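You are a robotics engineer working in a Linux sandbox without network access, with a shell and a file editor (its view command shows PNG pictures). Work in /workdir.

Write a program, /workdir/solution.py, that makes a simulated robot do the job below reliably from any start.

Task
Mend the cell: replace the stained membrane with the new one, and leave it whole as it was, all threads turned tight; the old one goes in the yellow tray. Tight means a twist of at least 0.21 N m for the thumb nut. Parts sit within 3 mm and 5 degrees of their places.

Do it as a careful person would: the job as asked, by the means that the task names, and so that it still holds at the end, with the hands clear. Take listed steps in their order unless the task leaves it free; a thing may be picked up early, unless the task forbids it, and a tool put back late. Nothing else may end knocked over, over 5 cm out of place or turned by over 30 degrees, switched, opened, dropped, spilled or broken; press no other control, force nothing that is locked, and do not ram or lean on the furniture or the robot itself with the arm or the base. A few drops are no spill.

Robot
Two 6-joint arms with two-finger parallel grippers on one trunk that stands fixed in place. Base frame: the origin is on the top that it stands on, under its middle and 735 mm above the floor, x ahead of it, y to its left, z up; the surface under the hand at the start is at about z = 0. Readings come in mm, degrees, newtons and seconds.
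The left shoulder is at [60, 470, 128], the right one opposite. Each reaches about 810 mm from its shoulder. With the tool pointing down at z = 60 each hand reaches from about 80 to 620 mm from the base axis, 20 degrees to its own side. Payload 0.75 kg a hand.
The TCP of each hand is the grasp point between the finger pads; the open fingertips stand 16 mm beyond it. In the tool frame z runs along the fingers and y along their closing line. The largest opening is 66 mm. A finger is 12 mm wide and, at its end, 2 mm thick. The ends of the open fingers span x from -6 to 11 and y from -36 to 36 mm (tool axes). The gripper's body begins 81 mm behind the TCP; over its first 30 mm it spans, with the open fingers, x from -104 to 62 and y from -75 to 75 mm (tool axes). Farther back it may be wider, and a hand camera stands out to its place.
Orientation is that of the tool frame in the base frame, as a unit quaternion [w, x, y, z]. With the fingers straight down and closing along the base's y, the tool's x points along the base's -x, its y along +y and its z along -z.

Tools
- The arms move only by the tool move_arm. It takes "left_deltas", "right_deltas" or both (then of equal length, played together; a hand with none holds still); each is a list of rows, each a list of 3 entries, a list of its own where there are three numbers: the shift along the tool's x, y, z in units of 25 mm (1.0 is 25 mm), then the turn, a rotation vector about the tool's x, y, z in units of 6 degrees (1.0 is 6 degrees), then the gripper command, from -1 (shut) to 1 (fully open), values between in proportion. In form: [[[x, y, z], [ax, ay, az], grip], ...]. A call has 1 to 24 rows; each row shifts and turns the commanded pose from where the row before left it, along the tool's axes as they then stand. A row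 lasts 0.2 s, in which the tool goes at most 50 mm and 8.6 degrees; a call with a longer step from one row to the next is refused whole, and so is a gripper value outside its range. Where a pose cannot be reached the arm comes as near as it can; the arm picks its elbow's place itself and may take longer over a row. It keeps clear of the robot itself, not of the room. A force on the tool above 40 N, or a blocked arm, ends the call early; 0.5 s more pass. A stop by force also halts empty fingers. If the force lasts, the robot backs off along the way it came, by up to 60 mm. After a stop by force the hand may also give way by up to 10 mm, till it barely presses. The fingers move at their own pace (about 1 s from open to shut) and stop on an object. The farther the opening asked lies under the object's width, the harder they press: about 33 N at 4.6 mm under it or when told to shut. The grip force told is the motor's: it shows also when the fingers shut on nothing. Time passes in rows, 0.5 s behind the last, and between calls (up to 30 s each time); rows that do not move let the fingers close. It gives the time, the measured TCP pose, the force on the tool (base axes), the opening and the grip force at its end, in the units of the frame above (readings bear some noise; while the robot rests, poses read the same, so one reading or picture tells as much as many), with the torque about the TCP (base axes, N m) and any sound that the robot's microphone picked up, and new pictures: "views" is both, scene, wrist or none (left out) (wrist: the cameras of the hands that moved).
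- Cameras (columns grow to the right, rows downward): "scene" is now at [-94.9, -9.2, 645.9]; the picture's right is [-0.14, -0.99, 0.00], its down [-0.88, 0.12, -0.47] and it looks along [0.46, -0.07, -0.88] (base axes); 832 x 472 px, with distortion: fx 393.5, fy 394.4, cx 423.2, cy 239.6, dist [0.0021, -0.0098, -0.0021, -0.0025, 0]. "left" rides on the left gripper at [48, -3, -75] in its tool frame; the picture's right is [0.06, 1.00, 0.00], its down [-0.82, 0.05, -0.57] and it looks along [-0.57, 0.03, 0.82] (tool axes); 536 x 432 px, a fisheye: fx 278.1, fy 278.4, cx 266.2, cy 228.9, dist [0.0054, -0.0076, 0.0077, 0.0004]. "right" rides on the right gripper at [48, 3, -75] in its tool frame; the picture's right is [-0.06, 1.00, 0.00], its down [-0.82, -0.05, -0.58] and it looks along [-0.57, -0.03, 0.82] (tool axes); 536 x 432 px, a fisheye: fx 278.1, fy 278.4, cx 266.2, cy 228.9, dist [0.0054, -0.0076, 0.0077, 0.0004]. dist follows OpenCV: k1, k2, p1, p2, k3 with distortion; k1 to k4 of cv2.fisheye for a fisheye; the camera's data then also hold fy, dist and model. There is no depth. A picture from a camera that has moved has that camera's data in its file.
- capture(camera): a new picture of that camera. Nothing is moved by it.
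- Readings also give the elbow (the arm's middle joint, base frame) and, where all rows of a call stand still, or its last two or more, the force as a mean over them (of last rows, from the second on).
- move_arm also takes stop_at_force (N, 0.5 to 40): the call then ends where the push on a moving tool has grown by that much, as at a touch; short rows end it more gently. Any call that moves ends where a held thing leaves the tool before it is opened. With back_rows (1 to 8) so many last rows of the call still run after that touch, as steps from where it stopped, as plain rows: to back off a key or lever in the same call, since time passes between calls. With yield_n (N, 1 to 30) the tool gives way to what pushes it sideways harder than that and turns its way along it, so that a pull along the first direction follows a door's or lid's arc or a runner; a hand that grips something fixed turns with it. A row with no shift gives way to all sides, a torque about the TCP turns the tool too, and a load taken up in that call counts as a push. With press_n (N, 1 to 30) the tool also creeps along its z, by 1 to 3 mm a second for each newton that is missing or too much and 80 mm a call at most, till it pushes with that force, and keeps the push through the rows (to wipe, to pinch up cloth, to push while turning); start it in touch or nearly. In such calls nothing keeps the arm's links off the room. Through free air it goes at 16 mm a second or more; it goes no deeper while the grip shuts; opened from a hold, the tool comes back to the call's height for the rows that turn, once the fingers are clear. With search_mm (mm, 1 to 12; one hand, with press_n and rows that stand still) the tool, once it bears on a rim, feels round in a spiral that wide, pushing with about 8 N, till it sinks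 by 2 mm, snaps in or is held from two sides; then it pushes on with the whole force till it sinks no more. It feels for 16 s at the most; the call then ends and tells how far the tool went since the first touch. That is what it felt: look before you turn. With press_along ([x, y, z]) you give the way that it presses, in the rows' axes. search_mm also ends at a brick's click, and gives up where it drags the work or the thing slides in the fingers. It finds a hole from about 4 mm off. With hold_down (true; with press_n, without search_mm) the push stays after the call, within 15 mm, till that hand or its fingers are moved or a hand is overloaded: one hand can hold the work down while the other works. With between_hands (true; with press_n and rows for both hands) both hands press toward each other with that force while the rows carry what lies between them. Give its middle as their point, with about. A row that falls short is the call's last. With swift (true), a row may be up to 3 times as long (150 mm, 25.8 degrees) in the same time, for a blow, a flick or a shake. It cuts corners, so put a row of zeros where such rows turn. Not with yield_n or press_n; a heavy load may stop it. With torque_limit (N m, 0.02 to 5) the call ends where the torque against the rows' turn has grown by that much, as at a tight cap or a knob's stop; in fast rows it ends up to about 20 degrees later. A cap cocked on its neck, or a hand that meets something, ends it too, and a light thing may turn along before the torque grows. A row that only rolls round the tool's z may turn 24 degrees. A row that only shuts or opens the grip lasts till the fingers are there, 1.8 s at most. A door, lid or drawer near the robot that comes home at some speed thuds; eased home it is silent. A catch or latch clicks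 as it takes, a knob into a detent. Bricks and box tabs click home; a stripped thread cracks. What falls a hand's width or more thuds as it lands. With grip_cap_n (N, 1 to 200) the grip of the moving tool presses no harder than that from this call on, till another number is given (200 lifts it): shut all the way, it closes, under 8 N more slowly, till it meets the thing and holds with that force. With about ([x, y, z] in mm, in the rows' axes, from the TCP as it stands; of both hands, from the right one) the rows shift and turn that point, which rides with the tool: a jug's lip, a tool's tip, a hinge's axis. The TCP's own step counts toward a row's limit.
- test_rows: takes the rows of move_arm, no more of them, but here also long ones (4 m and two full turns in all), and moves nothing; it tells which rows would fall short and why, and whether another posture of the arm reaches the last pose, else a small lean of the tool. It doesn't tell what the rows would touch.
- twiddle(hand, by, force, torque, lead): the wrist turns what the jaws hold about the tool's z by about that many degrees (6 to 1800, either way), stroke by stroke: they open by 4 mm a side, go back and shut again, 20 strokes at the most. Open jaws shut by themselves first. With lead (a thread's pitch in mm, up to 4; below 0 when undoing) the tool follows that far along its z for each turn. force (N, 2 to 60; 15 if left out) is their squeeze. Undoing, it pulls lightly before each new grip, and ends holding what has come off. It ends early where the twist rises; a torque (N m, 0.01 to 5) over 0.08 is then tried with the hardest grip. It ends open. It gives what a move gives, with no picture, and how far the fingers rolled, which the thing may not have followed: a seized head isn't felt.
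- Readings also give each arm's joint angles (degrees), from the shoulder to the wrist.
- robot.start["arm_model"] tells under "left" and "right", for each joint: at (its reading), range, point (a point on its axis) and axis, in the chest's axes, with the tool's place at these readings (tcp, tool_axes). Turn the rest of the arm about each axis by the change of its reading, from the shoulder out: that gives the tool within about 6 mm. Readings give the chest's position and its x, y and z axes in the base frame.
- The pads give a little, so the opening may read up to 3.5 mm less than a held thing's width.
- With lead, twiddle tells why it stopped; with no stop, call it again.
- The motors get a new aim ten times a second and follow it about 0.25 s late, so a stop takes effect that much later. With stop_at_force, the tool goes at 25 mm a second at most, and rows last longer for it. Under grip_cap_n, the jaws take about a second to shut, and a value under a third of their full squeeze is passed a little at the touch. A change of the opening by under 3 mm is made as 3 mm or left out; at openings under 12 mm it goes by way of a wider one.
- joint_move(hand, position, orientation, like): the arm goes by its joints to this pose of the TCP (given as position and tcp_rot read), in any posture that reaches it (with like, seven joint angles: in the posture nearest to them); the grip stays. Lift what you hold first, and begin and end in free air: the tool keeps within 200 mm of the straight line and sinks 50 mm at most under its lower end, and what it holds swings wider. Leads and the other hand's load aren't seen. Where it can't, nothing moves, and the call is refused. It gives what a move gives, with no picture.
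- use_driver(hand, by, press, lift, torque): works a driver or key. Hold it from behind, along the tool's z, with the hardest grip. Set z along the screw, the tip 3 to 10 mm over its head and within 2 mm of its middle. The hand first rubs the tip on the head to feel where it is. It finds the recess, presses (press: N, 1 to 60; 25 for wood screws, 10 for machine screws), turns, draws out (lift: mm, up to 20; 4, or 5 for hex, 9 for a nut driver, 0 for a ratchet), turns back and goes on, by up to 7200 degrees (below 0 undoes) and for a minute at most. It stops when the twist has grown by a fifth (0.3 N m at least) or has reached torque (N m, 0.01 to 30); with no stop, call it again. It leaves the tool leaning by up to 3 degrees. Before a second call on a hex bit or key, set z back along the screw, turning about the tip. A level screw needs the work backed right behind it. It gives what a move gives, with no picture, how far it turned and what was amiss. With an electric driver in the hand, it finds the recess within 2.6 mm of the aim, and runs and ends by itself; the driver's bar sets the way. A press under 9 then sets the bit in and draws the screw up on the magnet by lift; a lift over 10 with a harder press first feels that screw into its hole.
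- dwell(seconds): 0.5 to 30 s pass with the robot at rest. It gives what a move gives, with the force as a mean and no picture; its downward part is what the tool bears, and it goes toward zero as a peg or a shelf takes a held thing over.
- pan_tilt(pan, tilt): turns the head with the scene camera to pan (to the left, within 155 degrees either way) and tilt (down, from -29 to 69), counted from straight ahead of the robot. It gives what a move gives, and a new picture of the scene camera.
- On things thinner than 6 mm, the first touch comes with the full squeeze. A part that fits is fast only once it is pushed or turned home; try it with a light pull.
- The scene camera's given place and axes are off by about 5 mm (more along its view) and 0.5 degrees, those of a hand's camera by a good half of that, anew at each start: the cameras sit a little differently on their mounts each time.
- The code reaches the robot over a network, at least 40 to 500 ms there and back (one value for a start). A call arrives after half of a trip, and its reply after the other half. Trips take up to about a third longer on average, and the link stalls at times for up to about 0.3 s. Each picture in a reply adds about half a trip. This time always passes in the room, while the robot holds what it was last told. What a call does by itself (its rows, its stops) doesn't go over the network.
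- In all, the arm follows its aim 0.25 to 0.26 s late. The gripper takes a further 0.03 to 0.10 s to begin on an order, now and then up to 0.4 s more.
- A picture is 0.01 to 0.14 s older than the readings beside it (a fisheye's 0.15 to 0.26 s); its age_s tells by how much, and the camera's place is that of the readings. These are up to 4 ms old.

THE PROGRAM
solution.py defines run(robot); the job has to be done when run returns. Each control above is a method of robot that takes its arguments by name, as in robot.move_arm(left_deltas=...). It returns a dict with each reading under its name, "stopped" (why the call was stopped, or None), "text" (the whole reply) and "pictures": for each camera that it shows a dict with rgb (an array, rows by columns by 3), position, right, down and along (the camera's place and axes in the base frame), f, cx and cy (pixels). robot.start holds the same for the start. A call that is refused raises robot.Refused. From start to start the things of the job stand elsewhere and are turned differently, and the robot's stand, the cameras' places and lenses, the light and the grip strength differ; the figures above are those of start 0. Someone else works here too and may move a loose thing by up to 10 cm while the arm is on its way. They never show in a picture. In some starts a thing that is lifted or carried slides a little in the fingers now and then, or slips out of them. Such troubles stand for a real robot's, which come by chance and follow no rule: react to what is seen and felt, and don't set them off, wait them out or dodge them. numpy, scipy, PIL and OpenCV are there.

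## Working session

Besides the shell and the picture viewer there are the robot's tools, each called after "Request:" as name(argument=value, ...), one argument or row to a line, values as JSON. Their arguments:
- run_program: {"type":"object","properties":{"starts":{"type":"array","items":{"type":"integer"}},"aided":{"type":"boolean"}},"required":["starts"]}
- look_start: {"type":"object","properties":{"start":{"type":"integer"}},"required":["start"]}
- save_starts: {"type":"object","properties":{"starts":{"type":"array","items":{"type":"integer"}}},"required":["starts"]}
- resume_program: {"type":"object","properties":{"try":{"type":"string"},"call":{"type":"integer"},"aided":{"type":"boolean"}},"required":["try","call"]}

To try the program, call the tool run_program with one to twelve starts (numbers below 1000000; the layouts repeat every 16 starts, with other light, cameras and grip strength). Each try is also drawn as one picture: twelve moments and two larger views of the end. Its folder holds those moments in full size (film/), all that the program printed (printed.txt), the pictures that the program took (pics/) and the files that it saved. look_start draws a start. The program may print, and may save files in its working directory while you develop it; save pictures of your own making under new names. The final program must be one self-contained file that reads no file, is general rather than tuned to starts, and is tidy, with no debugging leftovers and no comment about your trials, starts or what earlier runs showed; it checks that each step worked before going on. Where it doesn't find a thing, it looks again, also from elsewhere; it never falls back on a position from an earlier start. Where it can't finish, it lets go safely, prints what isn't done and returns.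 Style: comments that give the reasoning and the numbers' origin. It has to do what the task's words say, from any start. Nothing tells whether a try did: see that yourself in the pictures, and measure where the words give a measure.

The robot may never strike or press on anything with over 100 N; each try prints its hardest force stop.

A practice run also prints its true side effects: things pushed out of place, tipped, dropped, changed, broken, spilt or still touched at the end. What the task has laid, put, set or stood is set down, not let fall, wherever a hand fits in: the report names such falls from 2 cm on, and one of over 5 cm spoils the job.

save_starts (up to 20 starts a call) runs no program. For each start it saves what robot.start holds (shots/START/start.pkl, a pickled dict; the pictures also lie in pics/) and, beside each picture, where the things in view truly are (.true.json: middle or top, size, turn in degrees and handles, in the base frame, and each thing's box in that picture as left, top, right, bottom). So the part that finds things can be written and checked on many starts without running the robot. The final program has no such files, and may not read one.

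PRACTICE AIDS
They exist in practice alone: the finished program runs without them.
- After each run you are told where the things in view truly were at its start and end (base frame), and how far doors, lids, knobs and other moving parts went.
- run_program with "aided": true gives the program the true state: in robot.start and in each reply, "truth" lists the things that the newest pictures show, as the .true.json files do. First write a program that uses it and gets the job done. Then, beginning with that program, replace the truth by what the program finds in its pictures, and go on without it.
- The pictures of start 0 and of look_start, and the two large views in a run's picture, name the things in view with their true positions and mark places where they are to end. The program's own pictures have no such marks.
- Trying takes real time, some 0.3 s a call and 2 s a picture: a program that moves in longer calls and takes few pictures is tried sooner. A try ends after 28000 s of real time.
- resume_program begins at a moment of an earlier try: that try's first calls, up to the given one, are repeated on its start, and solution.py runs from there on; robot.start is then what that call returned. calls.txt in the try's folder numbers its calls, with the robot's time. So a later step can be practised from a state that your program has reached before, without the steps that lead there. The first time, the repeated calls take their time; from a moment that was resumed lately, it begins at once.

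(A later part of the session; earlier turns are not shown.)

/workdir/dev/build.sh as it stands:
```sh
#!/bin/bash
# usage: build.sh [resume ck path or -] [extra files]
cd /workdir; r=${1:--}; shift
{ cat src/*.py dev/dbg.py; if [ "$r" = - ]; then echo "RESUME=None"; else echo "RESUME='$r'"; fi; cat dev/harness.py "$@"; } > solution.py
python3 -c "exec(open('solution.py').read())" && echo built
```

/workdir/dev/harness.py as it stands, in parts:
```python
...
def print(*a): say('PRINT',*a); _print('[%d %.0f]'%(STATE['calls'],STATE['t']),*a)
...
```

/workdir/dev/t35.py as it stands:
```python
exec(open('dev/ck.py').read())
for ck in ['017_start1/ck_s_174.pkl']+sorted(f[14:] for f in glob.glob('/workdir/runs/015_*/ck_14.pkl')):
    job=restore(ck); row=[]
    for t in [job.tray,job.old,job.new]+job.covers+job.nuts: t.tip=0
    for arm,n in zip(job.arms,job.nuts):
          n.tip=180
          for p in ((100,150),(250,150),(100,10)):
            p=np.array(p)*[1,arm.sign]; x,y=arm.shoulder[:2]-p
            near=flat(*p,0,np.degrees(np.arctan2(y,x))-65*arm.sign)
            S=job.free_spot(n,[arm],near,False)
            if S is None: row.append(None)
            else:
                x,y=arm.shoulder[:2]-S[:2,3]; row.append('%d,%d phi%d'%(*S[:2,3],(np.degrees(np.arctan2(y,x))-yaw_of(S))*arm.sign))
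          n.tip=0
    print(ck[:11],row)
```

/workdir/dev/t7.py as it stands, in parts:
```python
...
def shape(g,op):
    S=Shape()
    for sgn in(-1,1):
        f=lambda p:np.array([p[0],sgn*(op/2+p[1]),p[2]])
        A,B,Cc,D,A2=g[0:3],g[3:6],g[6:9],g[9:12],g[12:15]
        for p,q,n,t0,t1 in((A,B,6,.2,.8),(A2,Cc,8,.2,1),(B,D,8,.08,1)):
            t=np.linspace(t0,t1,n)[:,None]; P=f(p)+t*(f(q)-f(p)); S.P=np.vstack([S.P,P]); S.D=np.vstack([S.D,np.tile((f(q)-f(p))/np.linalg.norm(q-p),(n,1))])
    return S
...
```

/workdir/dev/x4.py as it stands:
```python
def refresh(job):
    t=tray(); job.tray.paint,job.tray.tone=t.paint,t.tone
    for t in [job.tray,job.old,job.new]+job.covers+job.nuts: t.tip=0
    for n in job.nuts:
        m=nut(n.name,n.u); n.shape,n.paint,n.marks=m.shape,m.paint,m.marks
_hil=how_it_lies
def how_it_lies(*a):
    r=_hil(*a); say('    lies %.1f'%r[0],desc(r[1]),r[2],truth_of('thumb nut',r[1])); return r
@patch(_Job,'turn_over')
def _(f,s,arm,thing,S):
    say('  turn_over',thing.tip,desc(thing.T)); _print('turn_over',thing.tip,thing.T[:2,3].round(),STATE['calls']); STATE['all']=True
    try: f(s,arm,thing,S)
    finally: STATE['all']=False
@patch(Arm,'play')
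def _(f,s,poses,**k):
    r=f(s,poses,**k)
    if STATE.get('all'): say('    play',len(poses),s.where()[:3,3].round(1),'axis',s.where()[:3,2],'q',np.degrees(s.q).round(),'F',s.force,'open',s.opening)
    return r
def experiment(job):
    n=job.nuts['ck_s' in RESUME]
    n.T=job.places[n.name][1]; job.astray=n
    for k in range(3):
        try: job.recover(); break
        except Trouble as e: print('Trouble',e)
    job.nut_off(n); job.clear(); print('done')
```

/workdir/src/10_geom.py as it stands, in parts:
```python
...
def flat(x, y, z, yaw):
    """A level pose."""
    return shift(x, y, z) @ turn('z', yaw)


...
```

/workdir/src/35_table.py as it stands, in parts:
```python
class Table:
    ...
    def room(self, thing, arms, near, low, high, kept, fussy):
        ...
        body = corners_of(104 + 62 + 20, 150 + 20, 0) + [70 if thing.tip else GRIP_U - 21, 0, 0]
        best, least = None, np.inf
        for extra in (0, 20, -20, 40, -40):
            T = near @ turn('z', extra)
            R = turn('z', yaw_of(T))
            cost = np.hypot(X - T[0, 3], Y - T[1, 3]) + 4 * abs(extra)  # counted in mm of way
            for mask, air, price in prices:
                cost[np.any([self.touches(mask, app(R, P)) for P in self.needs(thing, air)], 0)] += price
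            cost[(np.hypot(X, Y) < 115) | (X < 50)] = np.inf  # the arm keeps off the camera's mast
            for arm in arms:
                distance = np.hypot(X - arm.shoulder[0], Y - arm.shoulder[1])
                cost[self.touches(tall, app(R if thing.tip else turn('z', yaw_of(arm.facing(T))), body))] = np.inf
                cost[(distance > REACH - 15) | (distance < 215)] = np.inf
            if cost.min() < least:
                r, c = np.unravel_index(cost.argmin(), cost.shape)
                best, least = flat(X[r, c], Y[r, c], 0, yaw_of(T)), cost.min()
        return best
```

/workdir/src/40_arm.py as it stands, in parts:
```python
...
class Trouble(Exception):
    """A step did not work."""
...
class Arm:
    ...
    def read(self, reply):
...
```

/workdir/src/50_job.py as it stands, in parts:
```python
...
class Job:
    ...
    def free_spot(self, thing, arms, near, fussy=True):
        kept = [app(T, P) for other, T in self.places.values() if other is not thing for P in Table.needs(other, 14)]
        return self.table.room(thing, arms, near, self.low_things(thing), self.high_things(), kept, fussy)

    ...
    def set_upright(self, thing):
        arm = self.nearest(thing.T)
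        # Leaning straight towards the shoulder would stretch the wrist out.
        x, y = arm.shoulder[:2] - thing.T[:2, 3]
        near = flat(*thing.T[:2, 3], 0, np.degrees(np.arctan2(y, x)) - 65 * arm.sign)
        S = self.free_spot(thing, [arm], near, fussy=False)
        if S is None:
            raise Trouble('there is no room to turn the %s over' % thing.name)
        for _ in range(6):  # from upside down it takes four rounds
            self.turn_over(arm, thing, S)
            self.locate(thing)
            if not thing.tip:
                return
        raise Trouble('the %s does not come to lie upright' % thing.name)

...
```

Request:
resume_program(
  try="017_start1",
  call=174,
  aided=true,
)

```text
start 1: the program ran to its end; ended at 365 s after 49 calls; force stops 0; side effects: none; picture: runs/021_start1/film.png
truly, at the start (base frame, mm): new membrane middle [93.0, 150.0, 21.0], turned -86.0 degrees; seal frame middle [260.0, 35.0, 51.0], turned -90.0 degrees; feed spacer middle [260.0, 35.0, 57.0], turned -90.0 degrees; cover block middle [260.0, 35.0, 69.0], turned -90.0 degrees; clamp plate middle [260.0, 35.0, 81.0], turned -90.0 degrees; thumb nut middle [260.0, 87.0, 93.0], turned -90.0 degrees; thumb nut middle [260.0, -17.0, 93.0], turned -90.0 degrees; stained membrane middle [260.0, 35.0, 45.0], turned -90.0 degrees; yellow tray inside top [180.0, -200.0, 4.0], turned -90.0 degrees; cell leaflet middle [454.0, 35.0, 133.0], turned -90.0 degrees; tray middle [180.0, -200.0, 14.0], turned -90.0 degrees; membrane rest middle [93.0, 150.0, 9.0], turned -86.0 degrees; model leaflet middle [570.0, -291.0, 133.0], turned 0.0 degrees; box leaflet middle [570.0, 361.0, 133.0], turned -180.0 degrees; oxygen stem middle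 [332.0, -500.0, 53.0], turned 90.0 degrees; oxygen stem middle [395.0, -500.0, 53.0], turned 90.0 degrees
truly, at the end (base frame, mm): new membrane middle [93.0, 150.0, 21.0], turned -86.0 degrees; seal frame middle [260.0, 35.0, 51.0], turned -90.0 degrees; feed spacer middle [260.0, 35.0, 57.0], turned -90.0 degrees; cover block middle [260.0, 35.0, 69.0], turned -90.0 degrees; clamp plate middle [260.0, 35.0, 81.0], turned -90.0 degrees; thumb nut middle [236.0, 216.0, 14.0], turned -113.0 degrees; thumb nut middle [68.0, -107.0, 9.0], turned 84.0 degrees; stained membrane middle [260.0, 35.0, 45.0], turned -90.0 degrees; yellow tray inside top [180.0, -200.0, 4.0], turned -90.0 degrees; tray middle [180.0, -200.0, 14.0], turned -90.0 degrees; cell leaflet middle [454.0, 35.0, 133.0], turned -90.0 degrees; membrane rest middle [93.0, 150.0, 9.0], turned -86.0 degrees; desiccant pot middle [250.0, 570.0, 10.0], turned 175.0 degrees; oxygen stem middle [205.0, -500.0, 53.0], turned 90.0 degrees; oxygen stem middle [268.0, -500.0, 53.0], turned 90.0 degrees; oxygen stem middle [332.0, -500.0, 53.0], turned 90.0 degrees
truly, parts that move: brown sample box right front ear turns from 90 (shut) to 0 (open) degrees: -0 at the start, -0 to -0 on the way, -0 at the end
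18 -110 [90, 100, 80, 130, 90, 100, 80, 80]
18 -90 [80, 90, 90, 130, 80, 90, 90, 80]
18 -60 [80, 90, 100, 80, 120, 90, 100, 0]
18 -30 [70, 70, 90, 90, 100, 80, 90, 0]
18 0 [80, 70, 80, 90, 80, 110, 80, 0]
18 30 [90, 70, 70, 80, 90, 80, 100, 0]
```

```bash
cd /workdir; d=$(ls -d runs/* | tail -1); echo $d; grep -v TEXT $d/log.txt | cut -c1-330 | head -12
```

```text
runs/021_start1
[176 356] -110 -225 right hand would fall short: row 13, 14, 15, 16 (row 13: the arm would meet the robot's body; short by 9.0 mm and 0.0 degrees; no clear posture reaches the last pose from here)
[177 356] -110 -180 right hand would fall short: row 12, 13, 14, 15, 16 (row 12: the arm would meet the robot's body; short by 8.0 mm and 0.0 degrees; no clear posture reaches the last pose from here)
[178 356] -110 -135 right hand would fall short: row 14, 15, 16 (row 14: the arm would meet the robot's body; short by 5.0 mm and 0.0 degrees; no clear posture reaches the last pose from here)
[179 356] -110 -90 right hand would fall short: row 9, 10, 11, 12, 13, 14, 15, 16 (row 9: the arm would meet the robot's body; short by 12.0 mm and 0.0 degrees; no clear posture reaches the last pose from here)
[180 356] -110 -45 right hand would fall short: row 13, 14, 15, 16 (row 13: the arm would meet the robot's body; short by 10.0 mm and 0.0 degrees; no clear posture reaches the last pose from here)
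[181 356] -110 0 right hand would fall short: row 12, 13, 14, 15, 16 (row 12: the arm would meet the robot's body; short by 8.0 mm and 0.0 degrees; no clear posture reaches the last pose from here)
[182 356] -110 45 right hand would fall short: row 14, 15, 16 (row 14: the arm would meet the robot's body; short by 4.0 mm and 0.0 degrees; no clear posture reaches the last pose from here)
[183 356] -110 90 right hand would fall short: row 14, 15, 16 (row 14: the arm would meet the robot's body; short by 7.0 mm and 0.0 degrees; no clear posture reaches the last pose from here)
[184 356] -90 -225 right hand would fall short: row 14, 15, 16 (row 14: the arm would meet the robot's body; short by 12.0 mm and 0.0 degrees; no clear posture reaches the last pose from here)
[185 356] -90 -180 right hand would fall short: row 13, 14, 15, 16 (row 13: the arm would meet the robot's body; short by 12.0 mm and 0.0 degrees; no clear posture reaches the last pose from here)
[186 356] -90 -135 right hand would fall short: row 13, 14, 15, 16 (row 13: the arm would meet the robot's body; short by 5.0 mm and 0.0 degrees; no clear posture reaches the last pose from here)
[187 356] -90 -90 right hand would fall short: row 9, 10, 11, 12, 13, 14, 15, 16 (row 9: the arm would meet the robot's body; short by 7.0 mm and 0.0 degrees; no clear posture reaches the last pose from here)
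```

```bash
cd /workdir; python3 - <<'EOF'
p='src/35_table.py'; s=open(p).read()
s=s.replace('''            cost[(np.hypot(X, Y) < 115) | (X < 50)] = np.inf  # the arm keeps off the camera's mast
''','''            # The arm keeps off the camera's mast; a fallen nut may have to be taken from any side.
            cost[(np.hypot(X, Y) < (140 if thing.tip else 115)) | (X < 50)] = np.inf
''')
open(p,'w').write(s)
EOF
python3 dev/t35.py; dev/build.sh 017_start1/ck_s_174.pkl dev/x4.py
```

```text
017_start1/ ['178,156 phi78', '222,168 phi62', '178,158 phi80', '132,48 phi25', '286,-196 phi33', None]
015_start10 ['78,194 phi61', '250,150 phi65', '212,48 phi79', '104,-94 phi64', '152,-62 phi47', '118,-76 phi68']
015_start11 ['54,224 phi56', '198,240 phi65', '50,226 phi57', '132,48 phi25', '58,-174 phi13', None]
015_start12 ['120,116 phi67', '218,168 phi61', '126,64 phi69', '66,-200 phi59', '348,-128 phi74', '124,68 phi66']
015_start13 ['100,150 phi65', '202,76 phi54', '132,50 phi69', '58,-158 phi37', '148,-12 phi45', '122,70 phi66']
015_start14 ['100,150 phi65', '232,156 phi63', '114,82 phi67', '74,-150 phi20', '150,38 phi44', '128,58 phi47']
015_start2/ ['100,150 phi65', '244,150 phi64', '198,74 phi79', '104,-94 phi64', '148,-62 phi46', '112,-84 phi67']
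015_start3/ ['100,154 phi65', '142,142 phi48', '66,124 phi61', '60,-160 phi17', '70,-176 phi16', '50,-144 phi18']
015_start5/ ['134,120 phi69', '212,174 phi61', '118,76 phi68', None, '54,-150 phi13', '80,-116 phi103']
015_start6/ ['84,144 phi62', '174,70 phi50', '116,80 phi68', '58,-156 phi37', '64,-150 phi35', '130,52 phi47']
015_start7/ ['78,124 phi100', '252,170 phi26', '78,118 phi102', '132,48 phi25', '140,46 phi23', None]
015_start8/ ['116,112 phi66', '250,166 phi66', '110,88 phi67', '52,-150 phi36', '58,-150 phi33', '124,66 phi46']
built
```

Request:
resume_program(
  try="017_start1",
  call=174,
  aided=true,
)

```text
start 1: the program ran to its end; ended at 448 s after 42 calls; force stops 0; side effects: none; picture: runs/022_start1/film.png
truly, at the start (base frame, mm): new membrane middle [93.0, 150.0, 21.0], turned -86.0 degrees; seal frame middle [260.0, 35.0, 51.0], turned -90.0 degrees; feed spacer middle [260.0, 35.0, 57.0], turned -90.0 degrees; cover block middle [260.0, 35.0, 69.0], turned -90.0 degrees; clamp plate middle [260.0, 35.0, 81.0], turned -90.0 degrees; thumb nut middle [260.0, 87.0, 93.0], turned -90.0 degrees; thumb nut middle [260.0, -17.0, 93.0], turned -90.0 degrees; stained membrane middle [260.0, 35.0, 45.0], turned -90.0 degrees; yellow tray inside top [180.0, -200.0, 4.0], turned -90.0 degrees; cell leaflet middle [454.0, 35.0, 133.0], turned -90.0 degrees; tray middle [180.0, -200.0, 14.0], turned -90.0 degrees; membrane rest middle [93.0, 150.0, 9.0], turned -86.0 degrees; model leaflet middle [570.0, -291.0, 133.0], turned 0.0 degrees; box leaflet middle [570.0, 361.0, 133.0], turned -180.0 degrees; oxygen stem middle [332.0, -500.0, 53.0], turned 90.0 degrees; oxygen stem middle [395.0, -500.0, 53.0], turned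 90.0 degrees
truly, at the end (base frame, mm): new membrane middle [93.0, 150.0, 21.0], turned -86.0 degrees; seal frame middle [260.0, 35.0, 51.0], turned -90.0 degrees; feed spacer middle [260.0, 35.0, 57.0], turned -90.0 degrees; cover block middle [260.0, 35.0, 69.0], turned -90.0 degrees; clamp plate middle [260.0, 35.0, 81.0], turned -90.0 degrees; thumb nut middle [236.0, 216.0, 14.0], turned -113.0 degrees; thumb nut middle [71.0, -205.0, 9.0], turned 85.0 degrees; stained membrane middle [260.0, 35.0, 45.0], turned -90.0 degrees; yellow tray inside top [180.0, -200.0, 4.0], turned -90.0 degrees; oxygen stem middle [205.0, -500.0, 53.0], turned 90.0 degrees; oxygen stem middle [268.0, -500.0, 53.0], turned 90.0 degrees; tray middle [180.0, -200.0, 14.0], turned -90.0 degrees; oxygen stem middle [332.0, -500.0, 53.0], turned 90.0 degrees; oxygen stem middle [395.0, -500.0, 53.0], turned 90.0 degrees; spacer tube middle [202.0, -580.0, 44.0], turned 0.0 degrees; membrane rest middle [93.0, 150.0, 9.0], turned -86.0 degrees
truly, parts that move: brown sample box right front ear turns from 90 (shut) to 0 (open) degrees: -0 at the start, -0 to -0 on the way, -0 at the end
[178 359] Trouble there is no room to turn the second thumb nut over
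[182 370] Trouble there is no room to turn the second thumb nut over
[186 380] Trouble there is no room to turn the second thumb nut over
[216 448] done
```

```bash
cd /workdir; d=$(ls -d runs/* | tail -1); echo $d; grep -v "lies [0-9]\.\|lies -\|roll\|settle" $d/log.txt | cut -c1-150 | head -70
```

```text
runs/022_start1
[174 0] RECOVER after 
[175 356]   jaws 48.3 -> 48.9 0.0 at [  69.  -163.4  119.3] F [ 0.  -0.2  0.2] Mz 0.01
[178 359]     lies 21.1 [  69.51 -108.06    0.  ] yaw 0.02 tilt [0. 0.] 180 true [68.0, -107.0] z0.0 yaw 84.0 tilt 180
[178 359]     lies 21.1 [  69.47 -108.42    0.  ] yaw 0.03 tilt [0. 0.] 180 true [68.0, -107.0] z0.0 yaw 84.0 tilt 180
[178 359] PRINT Trouble there is no room to turn the second thumb nut over
[178 359] RECOVER after 
[179 366]   jaws 66 -> 65.7 0.1 at [  69.5 -171.8  155.7] F [-0.4 -1.8 -2.4] Mz -0.07
[182 370]     lies 20.7 [  69.76 -108.47    0.  ] yaw 0.02 tilt [0. 0.] 180 true [68.0, -107.0] z0.0 yaw 84.0 tilt 180
[182 370] PRINT Trouble there is no room to turn the second thumb nut over
[182 370] RECOVER after 
[183 378]   jaws 66 -> 65.7 0.0 at [  69.5 -140.3  150.5] F [ 1.3 -4.  -0.7] Mz 0.07
[186 380]     lies 23.5 [  69.8  -108.39    0.  ] yaw 0.02 tilt [0. 0.] 180 true [68.0, -107.0] z0.0 yaw 84.0 tilt 180
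[186 380] PRINT Trouble there is no room to turn the second thumb nut over
[188 389]   spot second thumb nut 0.63 (0.21) [  70.  -108.7   -3.6] yaw -0.0 z 0 true [68.0, -107.0] z0.0 yaw 84.0 tilt 180
[188 389]   look thing OK q 0.61 n 50 chi 1 [-1.   0.1 -0.6] [-0.  -0.1  0. ] [  69.8 -109.7   -0.3]
[195 409]   spot second thumb nut 0.61 (0.04) [  70.7 -202.9   -4. ] yaw -0.0 z 0 true [69.0, -199.0] z0.0 yaw 83.0 tilt 180
[195 409]   look thing OK q 0.60 n 51 chi 2 [-1.1  0.3 -1.3] [ 0.  -0.1 -0. ] [  70.3 -203.4   -0.3]
[197 413]   look thing OK q 0.46 n 50 chi 1 [ 1.6 -0.2 -0.7] [-0. -0. -0.] [  70.4 -202.1   -0.3]
[199 415]   look thing OK q 0.41 n 50 chi 1 [-0.7  0.  -0.5] [ 0.  0. -0.] [  70.4 -202.6   -0.2]
[203 425]   jaws 0 -> 26.7 33.0 at [  70.3 -202.    22.4] F [0.5 0.7 0.5] Mz 0.0
[205 427]   measure second thumb nut OK q 0.56 m 0.00 [-3.8  0.  -3.9] [ 0.2 18.1  0. ] at [  70.1 -197.5   33.4] true [69.0, -199.0] z37.0 yaw 83.0 t
[206 427]   room second thumb nut [  70. -208.] 90
[208 431]   measure second thumb nut OK q 0.56 m 0.00 [-0.1  0.  -0.2] [ 0.1  0.5 -0. ] at [  70.6 -206.8   33.8] true [69.0, -204.0] z33.0 yaw 82.0 t
[211 439]   lower 1 [-2.  -0.  -0.5] [-0.1  0.3 -0. ] F [-0.4  2.8  3.2]
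[213 441]   jaws 38 -> 37.5 0.1 at [  70.1 -200.7   25.8] F [-0.1 -3.3  0.4] Mz 0.01
[215 444]   look thing OK q 0.58 n 39 chi 3 [ 1.1  2.  -0.7] [-0.  0.  0.] [  71.6 -207.    -0.5]
[216 448] PRINT done
```

```bash
cd /workdir; python3 - <<'EOF'
p='src/50_job.py'; s=open(p).read()
old=s[s.index("        # Leaning straight towards the shoulder"):s.index("        for _ in range(6):  # from upside down")]
new='''        x, y = arm.shoulder[:2] - thing.T[:2, 3]
        for aside in (-65, 65):  # leaning straight towards the shoulder would stretch the wrist out
            near = flat(*thing.T[:2, 3], 0, np.degrees(np.arctan2(y, x)) + aside * arm.sign)
            S = self.free_spot(thing, [arm], near, fussy=False)
            if S is not None:
                break
        else:
            raise Trouble('there is no room to turn the %s over' % thing.name)
'''
s=s.replace(old,new)
open(p,'w').write(s)
EOF
sed -i 's/-65\*arm.sign)/+65*arm.sign)/' dev/t35.py; python3 dev/t35.py; dev/build.sh 017_start1/ck_s_174.pkl dev/x4.py
```

```text
017_start1/ ['204,228 phi-41', '274,190 phi301', '212,222 phi-38', '78,-150 phi-68', '86,-134 phi268', '78,-118 phi-67']
015_start10 ['92,200 phi-65', '298,150 phi300', '200,-44 phi-54', '100,-150 phi-65', '242,-150 phi293', '128,-84 phi-59']
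015_start11 ['50,170 phi-74', '318,262 phi315', '50,168 phi-71', '70,-156 phi-70', '72,-176 phi266', '66,-126 phi-68']
015_start12 ['92,132 phi-66', '248,136 phi293', '128,84 phi-59', '100,-150 phi-65', '146,-150 phi279', '128,-84 phi-59']
015_start13 ['100,150 phi-65', '250,150 phi295', '128,84 phi-59', '100,-150 phi-65', '238,-108 phi290', '128,-84 phi-59']
015_start14 ['100,150 phi-64', '250,154 phi295', '128,84 phi-59', '100,-150 phi-65', '238,-60 phi287', '112,-90 phi-62']
015_start2/ ['96,152 phi-65', '250,166 phi296', '58,130 phi-70', '100,-150 phi-65', '234,-150 phi292', '128,-84 phi-59']
015_start3/ ['100,150 phi-65', '188,150 phi286', '128,84 phi-59', '80,-150 phi-68', '242,-288 phi309', '80,-116 phi-66']
015_start5/ ['272,140 phi-39', '256,142 phi295', '146,-2 phi-19', '80,-150 phi-68', '92,-142 phi269', '128,-84 phi-59']
015_start6/ ['100,150 phi-65', '250,152 phi295', '128,84 phi-59', '100,-150 phi-65', '240,-56 phi287', '128,-84 phi-59']
015_start7/ ['92,150 phi-66', '186,118 phi283', '128,84 phi-59', '76,-150 phi-69', '88,-132 phi269', '78,-118 phi-67']
015_start8/ ['100,150 phi-65', '250,152 phi295', '128,84 phi-59', '100,-150 phi-65', '232,-58 phi286', '124,-86 phi-60']
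built
```

Request:
resume_program(
  try="017_start1",
  call=174,
  aided=true,
)

```text
start 1: the program ran to its end; ended at 589 s after 72 calls; force stops 0; side effects: test cell leaflet is still touched; picture: runs/023_start1/film.png
truly, at the start (base frame, mm): new membrane middle [93.0, 150.0, 21.0], turned -86.0 degrees; seal frame middle [260.0, 35.0, 51.0], turned -90.0 degrees; feed spacer middle [260.0, 35.0, 57.0], turned -90.0 degrees; cover block middle [260.0, 35.0, 69.0], turned -90.0 degrees; clamp plate middle [260.0, 35.0, 81.0], turned -90.0 degrees; thumb nut middle [260.0, 87.0, 93.0], turned -90.0 degrees; thumb nut middle [260.0, -17.0, 93.0], turned -90.0 degrees; stained membrane middle [260.0, 35.0, 45.0], turned -90.0 degrees; yellow tray inside top [180.0, -200.0, 4.0], turned -90.0 degrees; cell leaflet middle [454.0, 35.0, 133.0], turned -90.0 degrees; tray middle [180.0, -200.0, 14.0], turned -90.0 degrees; membrane rest middle [93.0, 150.0, 9.0], turned -86.0 degrees; model leaflet middle [570.0, -291.0, 133.0], turned 0.0 degrees; box leaflet middle [570.0, 361.0, 133.0], turned -180.0 degrees; oxygen stem middle [332.0, -500.0, 53.0], turned 90.0 degrees; oxygen stem middle [395.0, -500.0, 53.0], turned 90.0 degrees
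truly, at the end (base frame, mm): new membrane middle [93.0, 150.0, 21.0], turned -86.0 degrees; seal frame middle [260.0, 35.0, 51.0], turned -90.0 degrees; feed spacer middle [260.0, 35.0, 57.0], turned -90.0 degrees; cover block middle [260.0, 35.0, 69.0], turned -90.0 degrees; clamp plate middle [260.0, 35.0, 81.0], turned -90.0 degrees; thumb nut middle [236.0, 216.0, 14.0], turned -113.0 degrees; thumb nut middle [65.0, -113.0, 14.0], turned -66.0 degrees; stained membrane middle [260.0, 35.0, 45.0], turned -90.0 degrees; yellow tray inside top [180.0, -200.0, 4.0], turned -90.0 degrees; cell leaflet middle [460.0, 32.0, 133.0], turned -89.0 degrees; tray middle [180.0, -200.0, 14.0], turned -90.0 degrees; model leaflet middle [584.0, -287.0, 133.0], turned -1.0 degrees; membrane rest middle [93.0, 150.0, 9.0], turned -86.0 degrees; desiccant pot middle [250.0, 570.0, 10.0], turned 175.0 degrees; oxygen stem middle [395.0, -500.0, 53.0], turned 90.0 degrees; oxygen stem middle [332.0, -500.0, 53.0], turned 90.0 degrees
truly, parts that move: brown sample box right front ear turns from 90 (shut) to 0 (open) degrees: -0 at the start, -0 to -0 on the way, -0 at the end; brown sample box inner wall turns from 90 (shut) to 0 (open) degrees: 0 at the start, 0 to 0 on the way, 0 at the end; brown sample box wall top turns from 90 (shut) to 0 (open) degrees: -0 at the start, -0 to -0 on the way, -0 at the end
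turn_over 180 [  70. -108.] 178
[212 470] Trouble the second thumb nut is not to be found
[228 523] Trouble the second thumb nut is not to be found
[244 581] Trouble the second thumb nut is not to be found
EXC  1481, in nut_off
    arm = self.fetch(thing)
  File "solution.py", line 1310, in fetch
    take(arm, thing)
    ~~~~^^^^^^^^^^^^
  File "solution.py", line 1274, in take_from_table
    self.hover(arm, thing)
    ~~~~~~~~~~^^^^^^^^^^^^
  File "solution.py", line 1251, in hover
    raise Trouble('the %s is not where it was' % thing.name)
<run_path>.Trouble: the second thumb nut is not where it was
```

```bash
cd /workdir; d=$(ls -d runs/* | tail -1); echo $d; grep -v "lies [0-9]\.\|lies -\|roll\|settle" $d/log.txt | cut -c1-150 | head -75
```

```text
runs/023_start1
[174 0] RECOVER after 
[175 356]   jaws 48.3 -> 48.9 0.0 at [  69.  -163.4  119.3] F [ 0.  -0.2  0.2] Mz 0.01
[178 359]     lies 21.4 [  69.54 -108.41    0.  ] yaw 0.02 tilt [0. 0.] 180 true [68.0, -107.0] z0.0 yaw 84.0 tilt 180
[178 359]     lies 21.3 [  69.52 -108.74    0.  ] yaw 0.03 tilt [0. 0.] 180 true [68.0, -107.0] z0.0 yaw 84.0 tilt 180
[178 359]   turn_over 180 [  69.54 -108.41    0.  ] yaw 90.19 tilt [0. 0.]
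[179 367]     play 1 [  69.7 -171.9  155.6] axis [ 0.    0.02 -1.  ] q [ 88. -11. 116.   1.  74.  -1.] F [ 0.3 -1.1 -2.3] open 49.8
[181 373]     play 25 [  38.6 -124.5   46.6] axis [ 0.53  0.23 -0.81] q [113.   9. 124. -43.  56. -62.] F [0.  1.3 4.1] open 49.8
[182 373]   look thing OK q 0.74 n 72 chi 1 [ 1.   1.6 -1.5] [-0.4  1.2 -0. ] [  70.9 -109.3   18.5]
[183 376]     play 6 [  62.2 -115.8   15.3] axis [ 0.53  0.22 -0.82] q [108.  14. 125. -48.  50. -59.] F [-3.8 -1.6 10.1] open 50.1
[184 379]     play 12 [  62.9 -113.    15.5] axis [ 0.53  0.23 -0.81] q [108.  14. 125. -48.  50. -59.] F [-1.6  0.2  1.4] open 50.1
[185 382]     play 12 [  62.9 -113.1   15.7] axis [ 0.53  0.23 -0.82] q [108.  14. 125. -48.  49. -59.] F [-0.5 -2.4  5.3] open 50.1
[186 385]     play 12 [  62.8 -113.2   15.6] axis [ 0.53  0.23 -0.82] q [108.  14. 125. -48.  49. -59.] F [-1.2 -3.   6.9] open 50.1
[187 388]     play 12 [  62.9 -112.9   15.5] axis [ 0.53  0.23 -0.82] q [108.  14. 125. -48.  49. -60.] F [-1.4 -5.3  8.8] open 50.1
[188 391]     play 12 [  62.8 -112.9   15.6] axis [ 0.53  0.23 -0.82] q [108.  14. 125. -48.  49. -59.] F [-1.1 -9.5 13.6] open 50.4
[189 394]     play 12 [  62.8 -112.6   15.5] axis [ 0.53  0.23 -0.82] q [108.  14. 125. -48.  49. -59.] F [-2.6 -4.2 14.9] open 50.7
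[190 396]     play 2 [  65.4 -115.5   15. ] axis [ 0.54  0.22 -0.82] q [108.  14. 125. -48.  50. -59.] F [-1.3 -8.4 19.3] open 26.7
[190 396]   jaws 0 -> 26.7 32.5 at [  65.4 -115.5   15. ] F [-1.3 -8.4 19.3] Mz -0.22
[191 399]     play 13 [  62.8 -116.9  124.9] axis [ 0.53  0.21 -0.83] q [108.   0. 117. -37.  66. -77.] F [ 0.9  0.5 -6.5] open 26.4
[192 401]     play 4 [  62.5 -115.9  126.2] axis [ 0.53  0.21 -0.82] q [108.   0. 117. -37.  66.  -1.] F [ 0.3 -0.8 -4. ] open 26.4
[193 405]     play 18 [  68.  -120.8   34.6] axis [ 0.63  0.28 -0.72] q [111.  12. 127. -56.  55. 128.] F [1.6 0.3 3.4] open 26.4
[194 408]     play 12 [  67.7 -118.9   24.3] axis [ 0.64  0.28 -0.72] q [112.  14. 127. -57.  54. 131.] F [0.1 0.  0. ] open 26.4
[195 411]     play 12 [  67.  -118.5   29. ] axis [ 0.64  0.29 -0.71] q [112.  14. 128. -58.  55. 132.] F [ 1.1 -1.6  0. ] open 26.4
[196 414]     play 12 [  66.7 -117.1   23.8] axis [ 0.64  0.3  -0.71] q [112.  15. 128. -59.  54. 133.] F [-2.6 -1.7  5. ] open 26.4
[197 416]     play 2 [  66.7 -117.    23.9] axis [ 0.64  0.3  -0.71] q [112.  15. 128. -59.  54. 133.] F [0.3 0.5 1.4] open 50.4
[197 416]   jaws 50 -> 50.4 0.1 at [  66.7 -117.    23.9] F [0.3 0.5 1.4] Mz 0.11
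[198 418]     play 6 [  32.1 -131.9   60.6] axis [ 0.64  0.3  -0.71] q [119.   9. 126. -51.  62. 129.] F [ 1.2 -0.7 -5.5] open 50.4
[206 447]   spot second thumb nut 0.31 (0.29) [ 392.7 -138.6   -0.4] yaw 0.0 z 0 true [65.0, -113.0] z-5.0 yaw -66.0 tilt 90
[212 470]     lies 11.2 [457.63 -56.     0.  ] yaw -6.98 tilt [0. 0.] 46 true [236.0, 216.0] z-5.0 yaw -113.0 tilt 90
[212 470] PRINT Trouble the second thumb nut is not to be found
[212 470] RECOVER after 
[213 478]   jaws 66 -> 66.0 0.1 at [336.4 -79.3 151. ] F [-4.6 -5.8 -2. ] Mz -0.03
[222 504]   spot second thumb nut 0.30 (0.30) [ 392.7 -138.6   -0.4] yaw 0.0 z 0 true [65.0, -113.0] z-5.0 yaw -66.0 tilt 90
[228 523]     lies 10.2 [454.96 -46.08   0.  ] yaw -2.38 tilt [0. 0.] 46 true [236.0, 216.0] z-5.0 yaw -113.0 tilt 90
[228 523] PRINT Trouble the second thumb nut is not to be found
[228 523] RECOVER after 
[229 529]   jaws 66 -> 66.0 0.2 at [338.3 -79.9 151.8] F [-1.7 -2.1  0.8] Mz 0.14
[236 548]     lies 11.9 [455.46 -46.44   0.  ] yaw -1.06 tilt [0. 0.] 46 true [236.0, 216.0] z-5.0 yaw -113.0 tilt 90
[238 558]   spot second thumb nut 0.30 (0.30) [ 392.7 -138.4   -0.5] yaw 0.0 z 0 true [65.0, -113.0] z-5.0 yaw -66.0 tilt 90
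[244 581]     lies 11.8 [455.7  -46.07   0.  ] yaw -0.37 tilt [0. 0.] 46 true [236.0, 216.0] z-5.0 yaw -113.0 tilt 90
[244 581] PRINT Trouble the second thumb nut is not to be found
[246 589]   spot second thumb nut 0.20 (0.11) [ 396.6 -141.3   -2.1] yaw 0.0 z 0 true [65.0, -113.0] z-5.0 yaw -66.0 tilt 90
[246 589] EXC Traceback (most recent call last):
  File "solution.py", line 1857, in run
    if 'experiment' in globals(): return experiment(job)
                                         ~~~~~~~~~~^^^^^
  File "solution.py", line 1909, in experiment
    job.nut_off(n); job.clear(); print('done')
    ~~~~~~~~~~~^^^
  File "solution.py", line 1481, in nut_off
    arm = self.fetch(thing)
  File "solution.py", line 1310, in fetch
    take(arm, thing)
    ~~~~^^^^^^^^^^^^
  File "solution.py", line 1274, in take_from_table
    self.hover(arm, thing)
    ~~~~~~~~~~^^^^^^^^^^^^
  File "solution.py", line 1251, in hover
    raise Trouble('the %s is not where it was' % thing.name)
<run_path>.Trouble: the second thumb nut is not where it was
```

```bash
cd /workdir; sed -n '/^\[198 /,/^\[207 /p' runs/023_start1/log.txt | cut -c1-150; ls runs/023_start1/pics | grep png | tr '\n' ' '; python3 - <<'EOF'
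import glob,cv2,numpy as np
fs=sorted(glob.glob('/workdir/runs/023_start1/pics/*.png'))[2:8]
ims=[cv2.imread(f) for f in fs]; print(fs)
W=np.zeros((472*2,832*2,3),np.uint8)
k=0
for im in ims[:3]:
    W[:432,k:k+im.shape[1]]=im[:432]; k+=im.shape[1]
k=0
for im in ims[3:5]:
    W[472:472+im.shape[0],k:k+im.shape[1]]=im; k+=im.shape[1]
cv2.imwrite('/workdir/pics/m.png',W)
EOF
```

```text
[198 418]     play 6 [  32.1 -131.9   60.6] axis [ 0.64  0.3  -0.71] q [119.   9. 126. -51.  62. 129.] F [ 1.2 -0.7 -5.5] open 50.4
[200 420]     lies 7.2 [  68.81 -113.24    0.  ] yaw -0.02 tilt [0. 0.] 0 true [65.0, -113.0] z-5.0 yaw -66.0 tilt 90
[200 420]     lies 1.3 [-27.36  -9.16   0.  ] yaw 93.66 tilt [0. 0.] 46 true [65.0, -113.0] z-5.0 yaw -66.0 tilt 90
[200 420]     lies 0.7 [-31.25   2.8    0.  ] yaw 26.70 tilt [0. 0.] 90 true [65.0, -113.0] z-5.0 yaw -66.0 tilt 90
[200 420]     lies 7.3 [  68.91 -113.35    0.  ] yaw -0.02 tilt [0. 0.] 0 true [65.0, -113.0] z-5.0 yaw -66.0 tilt 90
[202 428]     lies 5.0 [  65.05 -119.44    0.  ] yaw 118.04 tilt [0. 0.] 46 true [65.0, -113.0] z-5.0 yaw -66.0 tilt 90
[202 428]     lies 2.2 [16.35 -3.54  0.  ] yaw 64.08 tilt [0. 0.] 90 true [65.0, -113.0] z-5.0 yaw -66.0 tilt 90
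[202 428]     lies 2.3 [-18.06  -2.76   0.  ] yaw 100.81 tilt [0. 0.] 90 true [65.0, -113.0] z-5.0 yaw -66.0 tilt 90
[202 428]     lies 1.8 [-29.8    2.13   0.  ] yaw 58.89 tilt [0. 0.] 46 true [65.0, -113.0] z-5.0 yaw -66.0 tilt 90
[204 436]     lies 5.2 [  63.74 -112.37    0.  ] yaw -68.26 tilt [0. 0.] 46 true [65.0, -113.0] z-5.0 yaw -66.0 tilt 90
[204 436]     lies 0.1 [-16.7  -11.23   0.  ] yaw 0.03 tilt [0. 0.] 0 true [65.0, -113.0] z-5.0 yaw -66.0 tilt 90
[204 436]     lies 6.5 [  74.93 -113.44    0.  ] yaw 0.01 tilt [0. 0.] 180 true [65.0, -113.0] z-5.0 yaw -66.0 tilt 90
[204 436]     lies -0.5 [-10.13 -10.34   0.  ] yaw 52.32 tilt [0. 0.] 46 true [65.0, -113.0] z-5.0 yaw -66.0 tilt 90
[206 447]   spot second thumb nut 0.31 (0.29) [ 392.7 -138.6   -0.4] yaw 0.0 z 0 true [65.0, -113.0] z-5.0 yaw -66.0 tilt 90
[208 453]     lies 5.4 [ 383.01 -132.72    0.  ] yaw -91.68 tilt [0. 0.] 90 true [65.0, -113.0] z-5.0 yaw -66.0 tilt 90
[208 453]     lies 1.7 [381.96 -63.11   0.  ] yaw -53.81 tilt [0. 0.] 90 true [236.0, 216.0] z-5.0 yaw -113.0 tilt 90
[208 453]     lies 0.8 [ 384.61 -155.63    0.  ] yaw 0.00 tilt [0. 0.] 180 true [65.0, -113.0] z-5.0 yaw -66.0 tilt 90
[208 453]     lies 3.6 [442.38 -74.95   0.  ] yaw -36.28 tilt [0. 0.] 46 true [236.0, 216.0] z-5.0 yaw -113.0 tilt 90
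[210 461]     lies 1.6 [ 384.82 -146.75    0.  ] yaw -171.34 tilt [0. 0.] 90 true [65.0, -113.0] z-5.0 yaw -66.0 tilt 90
[210 461]     lies 5.3 [299.13 -18.     0.  ] yaw 178.86 tilt [0. 0.] 90 true [236.0, 216.0] z-5.0 yaw -113.0 tilt 90
[210 461]     lies 0.9 [ 374.92 -145.74    0.  ] yaw 127.45 tilt [0. 0.] 46 true [65.0, -113.0] z-5.0 yaw -66.0 tilt 90
[210 461]     lies 8.4 [299.45 -29.97   0.  ] yaw -178.36 tilt [0. 0.] 90 true [65.0, -113.0] z-5.0 yaw -66.0 tilt 90
[212 470]     lies 4.0 [390.35 -63.67   0.  ] yaw 85.40 tilt [0. 0.] 90 true [236.0, 216.0] z-5.0 yaw -113.0 tilt 90
[212 470]     lies 1.7 [ 389.27 -136.73    0.  ] yaw 0.01 tilt [0. 0.] 180 true [65.0, -113.0] z-5.0 yaw -66.0 tilt 90
[212 470]     lies 9.8 [455.77 -42.75   0.  ] yaw -1.48 tilt [0. 0.] 46 true [236.0, 216.0] z-5.0 yaw -113.0 tilt 90
[212 470]     lies 11.2 [457.63 -56.     0.  ] yaw -6.98 tilt [0. 0.] 46 true [236.0, 216.0] z-5.0 yaw -113.0 tilt 90
[212 470] PRINT Trouble the second thumb nut is not to be found
[212 470] RECOVER after 
[213 478]   jaws 66 -> 66.0 0.1 at [336.4 -79.3 151. ] F [-4.6 -5.8 -2. ] Mz -0.03
[216 481]     lies 3.8 [ 387.67 -131.84    0.  ] yaw -97.04 tilt [0. 0.] 90 true [65.0, -113.0] z-5.0 yaw -66.0 tilt 90
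[216 481]     lies 7.2 [ 398.25 -133.15    0.  ] yaw -92.73 tilt [0. 0.] 90 true [65.0, -113.0] z-5.0 yaw -66.0 tilt 90
[216 481]     lies 2.1 [382.78 -62.9    0.  ] yaw -20.38 tilt [0. 0.] 46 true [236.0, 216.0] z-5.0 yaw -113.0 tilt 90
[216 481]     lies 5.0 [443.32 -74.24   0.  ] yaw -17.64 tilt [0. 0.] 46 true [236.0, 216.0] z-5.0 yaw -113.0 tilt 90
[218 488]     lies 4.8 [ 384.4  -149.62    0.  ] yaw 96.31 tilt [0. 0.] 90 true [65.0, -113.0] z-5.0 yaw -66.0 tilt 90
[218 488]     lies 1.5 [ 385.69 -148.85    0.  ] yaw 0.01 tilt [0. 0.] 180 true [65.0, -113.0] z-5.0 yaw -66.0 tilt 90
[218 488]     lies 3.1 [297.96 -17.13   0.  ] yaw 99.80 tilt [0. 0.] 46 true [236.0, 216.0] z-5.0 yaw -113.0 tilt 90
[218 488]     lies 4.0 [387.67 -54.91   0.  ] yaw 142.92 tilt [0. 0.] 46 true [236.0, 216.0] z-5.0 yaw -113.0 tilt 90
[220 495]     lies 2.8 [389.49 -68.38   0.  ] yaw -77.05 tilt [0. 0.] 90 true [236.0, 216.0] z-5.0 yaw -113.0 tilt 90
[220 495]     lies 1.0 [ 385.59 -141.66    0.  ] yaw -0.01 tilt [0. 0.] 0 true [65.0, -113.0] z-5.0 yaw -66.0 tilt 90
[220 495]     lies 8.4 [455.52 -45.89   0.  ] yaw -0.64 tilt [0. 0.] 46 true [236.0, 216.0] z-5.0 yaw -113.0 tilt 90
[220 495]     lies 9.2 [456.81 -55.23   0.  ] yaw -3.64 tilt [0. 0.] 46 true [236.0, 216.0] z-5.0 yaw -113.0 tilt 90
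[222 504]   spot second thumb nut 0.30 (0.30) [ 392.7 -138.6   -0.4] yaw 0.0 z 0 true [65.0, -113.0] z-5.0 yaw -66.0 tilt 90
[224 509]     lies 2.9 [ 387.39 -132.01    0.  ] yaw -95.63 tilt [0. 0.] 90 true [65.0, -113.0] z-5.0 yaw -66.0 tilt 90
[224 509]     lies 3.1 [382.48 -63.19   0.  ] yaw -51.97 tilt [0. 0.] 90 true [236.0, 216.0] z-5.0 yaw -113.0 tilt 90
[224 509]     lies 1.1 [ 392.9  -151.35    0.  ] yaw -0.02 tilt [0. 0.] 0 true [65.0, -113.0] z-5.0 yaw -66.0 tilt 90
[224 509]     lies 5.1 [ 398.36 -137.62    0.  ] yaw 77.59 tilt [0. 0.] 90 true [65.0, -113.0] z-5.0 yaw -66.0 tilt 90
[226 516]     lies 5.1 [ 384.75 -144.23    0.  ] yaw 102.18 tilt [0. 0.] 90 true [65.0, -113.0] z-5.0 yaw -66.0 tilt 90
[226 516]     lies 3.9 [299.37 -17.56   0.  ] yaw 178.11 tilt [0. 0.] 90 true [236.0, 216.0] z-5.0 yaw -113.0 tilt 90
[226 516]     lies 6.8 [298.96 -28.6    0.  ] yaw -179.76 tilt [0. 0.] 90 true [65.0, -113.0] z-5.0 yaw -66.0 tilt 90
[226 516]     lies 0.9 [ 448.3  -222.03    0.  ] yaw -5.01 tilt [0. 0.] 46 true [65.0, -113.0] z-5.0 yaw -66.0 tilt 90
[228 523]     lies 3.8 [389.99 -63.5    0.  ] yaw 86.91 tilt [0. 0.] 90 true [236.0, 216.0] z-5.0 yaw -113.0 tilt 90
[228 523]     lies 1.3 [ 388.53 -136.49    0.  ] yaw 0.00 tilt [0. 0.] 180 true [65.0, -113.0] z-5.0 yaw -66.0 tilt 90
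[228 523]     lies 10.2 [454.96 -46.08   0.  ] yaw -2.38 tilt [0. 0.] 46 true [236.0, 216.0] z-5.0 yaw -113.0 tilt 90
[228 523]     lies 7.1 [456.37 -56.19   0.  ] yaw 0.29 tilt [0. 0.] 46 true [236.0, 216.0] z-5.0 yaw -113.0 tilt 90
[228 523] PRINT Trouble the second thumb nut is not to be found
[228 523] RECOVER after 
[229 529]   jaws 66 -> 66.0 0.2 at [338.3 -79.9 151.8] F [-1.7 -2.1  0.8] Mz 0.14
[232 532]     lies 6.7 [ 382.87 -133.33    0.  ] yaw -91.83 tilt [0. 0.] 90 true [65.0, -113.0] z-5.0 yaw -66.0 tilt 90
[232 532]     lies 2.3 [381.87 -63.82   0.  ] yaw -49.15 tilt [0. 0.] 90 true [236.0, 216.0] z-5.0 yaw -113.0 tilt 90
[232 532]     lies 1.2 [ 383.86 -159.62    0.  ] yaw -95.61 tilt [0. 0.] 90 true [65.0, -113.0] z-5.0 yaw -66.0 tilt 90
[232 532]     lies 3.5 [444.08 -75.18   0.  ] yaw -0.01 tilt [0. 0.] 180 true [236.0, 216.0] z-5.0 yaw -113.0 tilt 90
[234 540]     lies 5.2 [ 385.11 -149.63    0.  ] yaw 96.13 tilt [0. 0.] 90 true [65.0, -113.0] z-5.0 yaw -66.0 tilt 90
[234 540]     lies 6.2 [299.55 -19.35   0.  ] yaw 179.72 tilt [0. 0.] 90 true [236.0, 216.0] z-5.0 yaw -113.0 tilt 90
[234 540]     lies -0.0 [ 448.97 -223.54    0.  ] yaw -0.45 tilt [0. 0.] 46 true [65.0, -113.0] z-5.0 yaw -66.0 tilt 90
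[234 540]     lies 1.8 [ 386.35 -148.93    0.  ] yaw 0.01 tilt [0. 0.] 180 true [65.0, -113.0] z-5.0 yaw -66.0 tilt 90
[236 548]     lies 3.6 [389.75 -68.47   0.  ] yaw -77.64 tilt [0. 0.] 90 true [236.0, 216.0] z-5.0 yaw -113.0 tilt 90
[236 548]     lies 1.8 [ 388.94 -136.67    0.  ] yaw 0.01 tilt [0. 0.] 180 true [65.0, -113.0] z-5.0 yaw -66.0 tilt 90
[236 548]     lies 11.9 [455.46 -46.44   0.  ] yaw -1.06 tilt [0. 0.] 46 true [236.0, 216.0] z-5.0 yaw -113.0 tilt 90
[236 548]     lies 4.1 [403.15 -64.11   0.  ] yaw -100.07 tilt [0. 0.] 90 true [236.0, 216.0] z-5.0 yaw -113.0 tilt 90
[238 558]   spot second thumb nut 0.30 (0.30) [ 392.7 -138.4   -0.5] yaw 0.0 z 0 true [65.0, -113.0] z-5.0 yaw -66.0 tilt 90
[240 564]     lies 5.3 [ 383.2  -132.81    0.  ] yaw -91.34 tilt [0. 0.] 90 true [65.0, -113.0] z-5.0 yaw -66.0 tilt 90
[240 564]     lies 2.2 [381.82 -63.53   0.  ] yaw -53.39 tilt [0. 0.] 90 true [236.0, 216.0] z-5.0 yaw -113.0 tilt 90
[240 564]     lies 0.8 [ 393.39 -151.05    0.  ] yaw 0.00 tilt [0. 0.] 0 true [65.0, -113.0] z-5.0 yaw -66.0 tilt 90
[240 564]     lies 4.2 [443.14 -73.72   0.  ] yaw -19.46 tilt [0. 0.] 46 true [236.0, 216.0] z-5.0 yaw -113.0 tilt 90
[242 572]     lies 4.9 [ 384.88 -149.42    0.  ] yaw 95.60 tilt [0. 0.] 90 true [65.0, -113.0] z-5.0 yaw -66.0 tilt 90
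[242 572]     lies 4.2 [299.2  -16.77   0.  ] yaw -178.80 tilt [0. 0.] 90 true [236.0, 216.0] z-5.0 yaw -113.0 tilt 90
[242 572]     lies 1.5 [ 373.44 -146.74    0.  ] yaw 33.64 tilt [0. 0.] 46 true [65.0, -113.0] z-5.0 yaw -66.0 tilt 90
[242 572]     lies 2.8 [387.43 -56.24   0.  ] yaw -0.04 tilt [0. 0.] 180 true [236.0, 216.0] z-5.0 yaw -113.0 tilt 90
[244 581]     lies 3.7 [389.96 -63.62   0.  ] yaw 85.74 tilt [0. 0.] 90 true [236.0, 216.0] z-5.0 yaw -113.0 tilt 90
[244 581]     lies 2.4 [ 388.37 -136.94    0.  ] yaw -0.00 tilt [0. 0.] 180 true [65.0, -113.0] z-5.0 yaw -66.0 tilt 90
[244 581]     lies 5.8 [456.85 -56.39   0.  ] yaw -1.28 tilt [0. 0.] 46 true [236.0, 216.0] z-5.0 yaw -113.0 tilt 90
[244 581]     lies 11.8 [455.7  -46.07   0.  ] yaw -0.37 tilt [0. 0.] 46 true [236.0, 216.0] z-5.0 yaw -113.0 tilt 90
[244 581] PRINT Trouble the second thumb nut is not to be found
[246 589]   spot second thumb nut 0.20 (0.11) [ 396.6 -141.3   -2.1] yaw 0.0 z 0 true [65.0, -113.0] z-5.0 yaw -66.0 tilt 90
[246 589] EXC Traceback (most recent call last):
  File "solution.py", line 1857, in run
    if 'experiment' in globals(): return experiment(job)
                                         ~~~~~~~~~~^^^^^
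  File "solution.py", line 1909, in experiment
    job.nut_off(n); job.clear(); print('done')
    ~~~~~~~~~~~^^^
  File "solution.py", line 1481, in nut_off
    arm = self.fetch(thing)
  File "solution.py", line 1310, in fetch
    take(arm, thing)
    ~~~~^^^^^^^^^^^^
  File "solution.py", line 1274, in take_from_table
    self.hover(arm, thing)
    ~~~~~~~~~~^^^^^^^^^^^^
  File "solution.py", line 1251, in hover
    raise Trouble('the %s is not where it was' % thing.name)
<run_path>.Trouble: the second thumb nut is not where it was

214_right.png 218_right.png 223_right.png 243_right.png 245_right.png 247_right.png 250_scene.png 252_right.png 254_right.png 256_right.png 261_right.png 263_right.png 265_right.png 268_scene.png 270_right.png 272_right.png 274_right.png 279_right.png 281_right.png 283_right.png 285_scene.png 287_right.png 289_right.png 291_right.png 294_right.png ['/workdir/runs/023_start1/pics/223_right.png', '/workdir/runs/023_start1/pics/243_right.png', '/workdir/runs/023_start1/pics/245_right.png', '/workdir/runs/023_start1/pics/247_right.png', '/workdir/runs/023_start1/pics/250_scene.png', '/workdir/runs/023_start1/pics/252_right.png']
```

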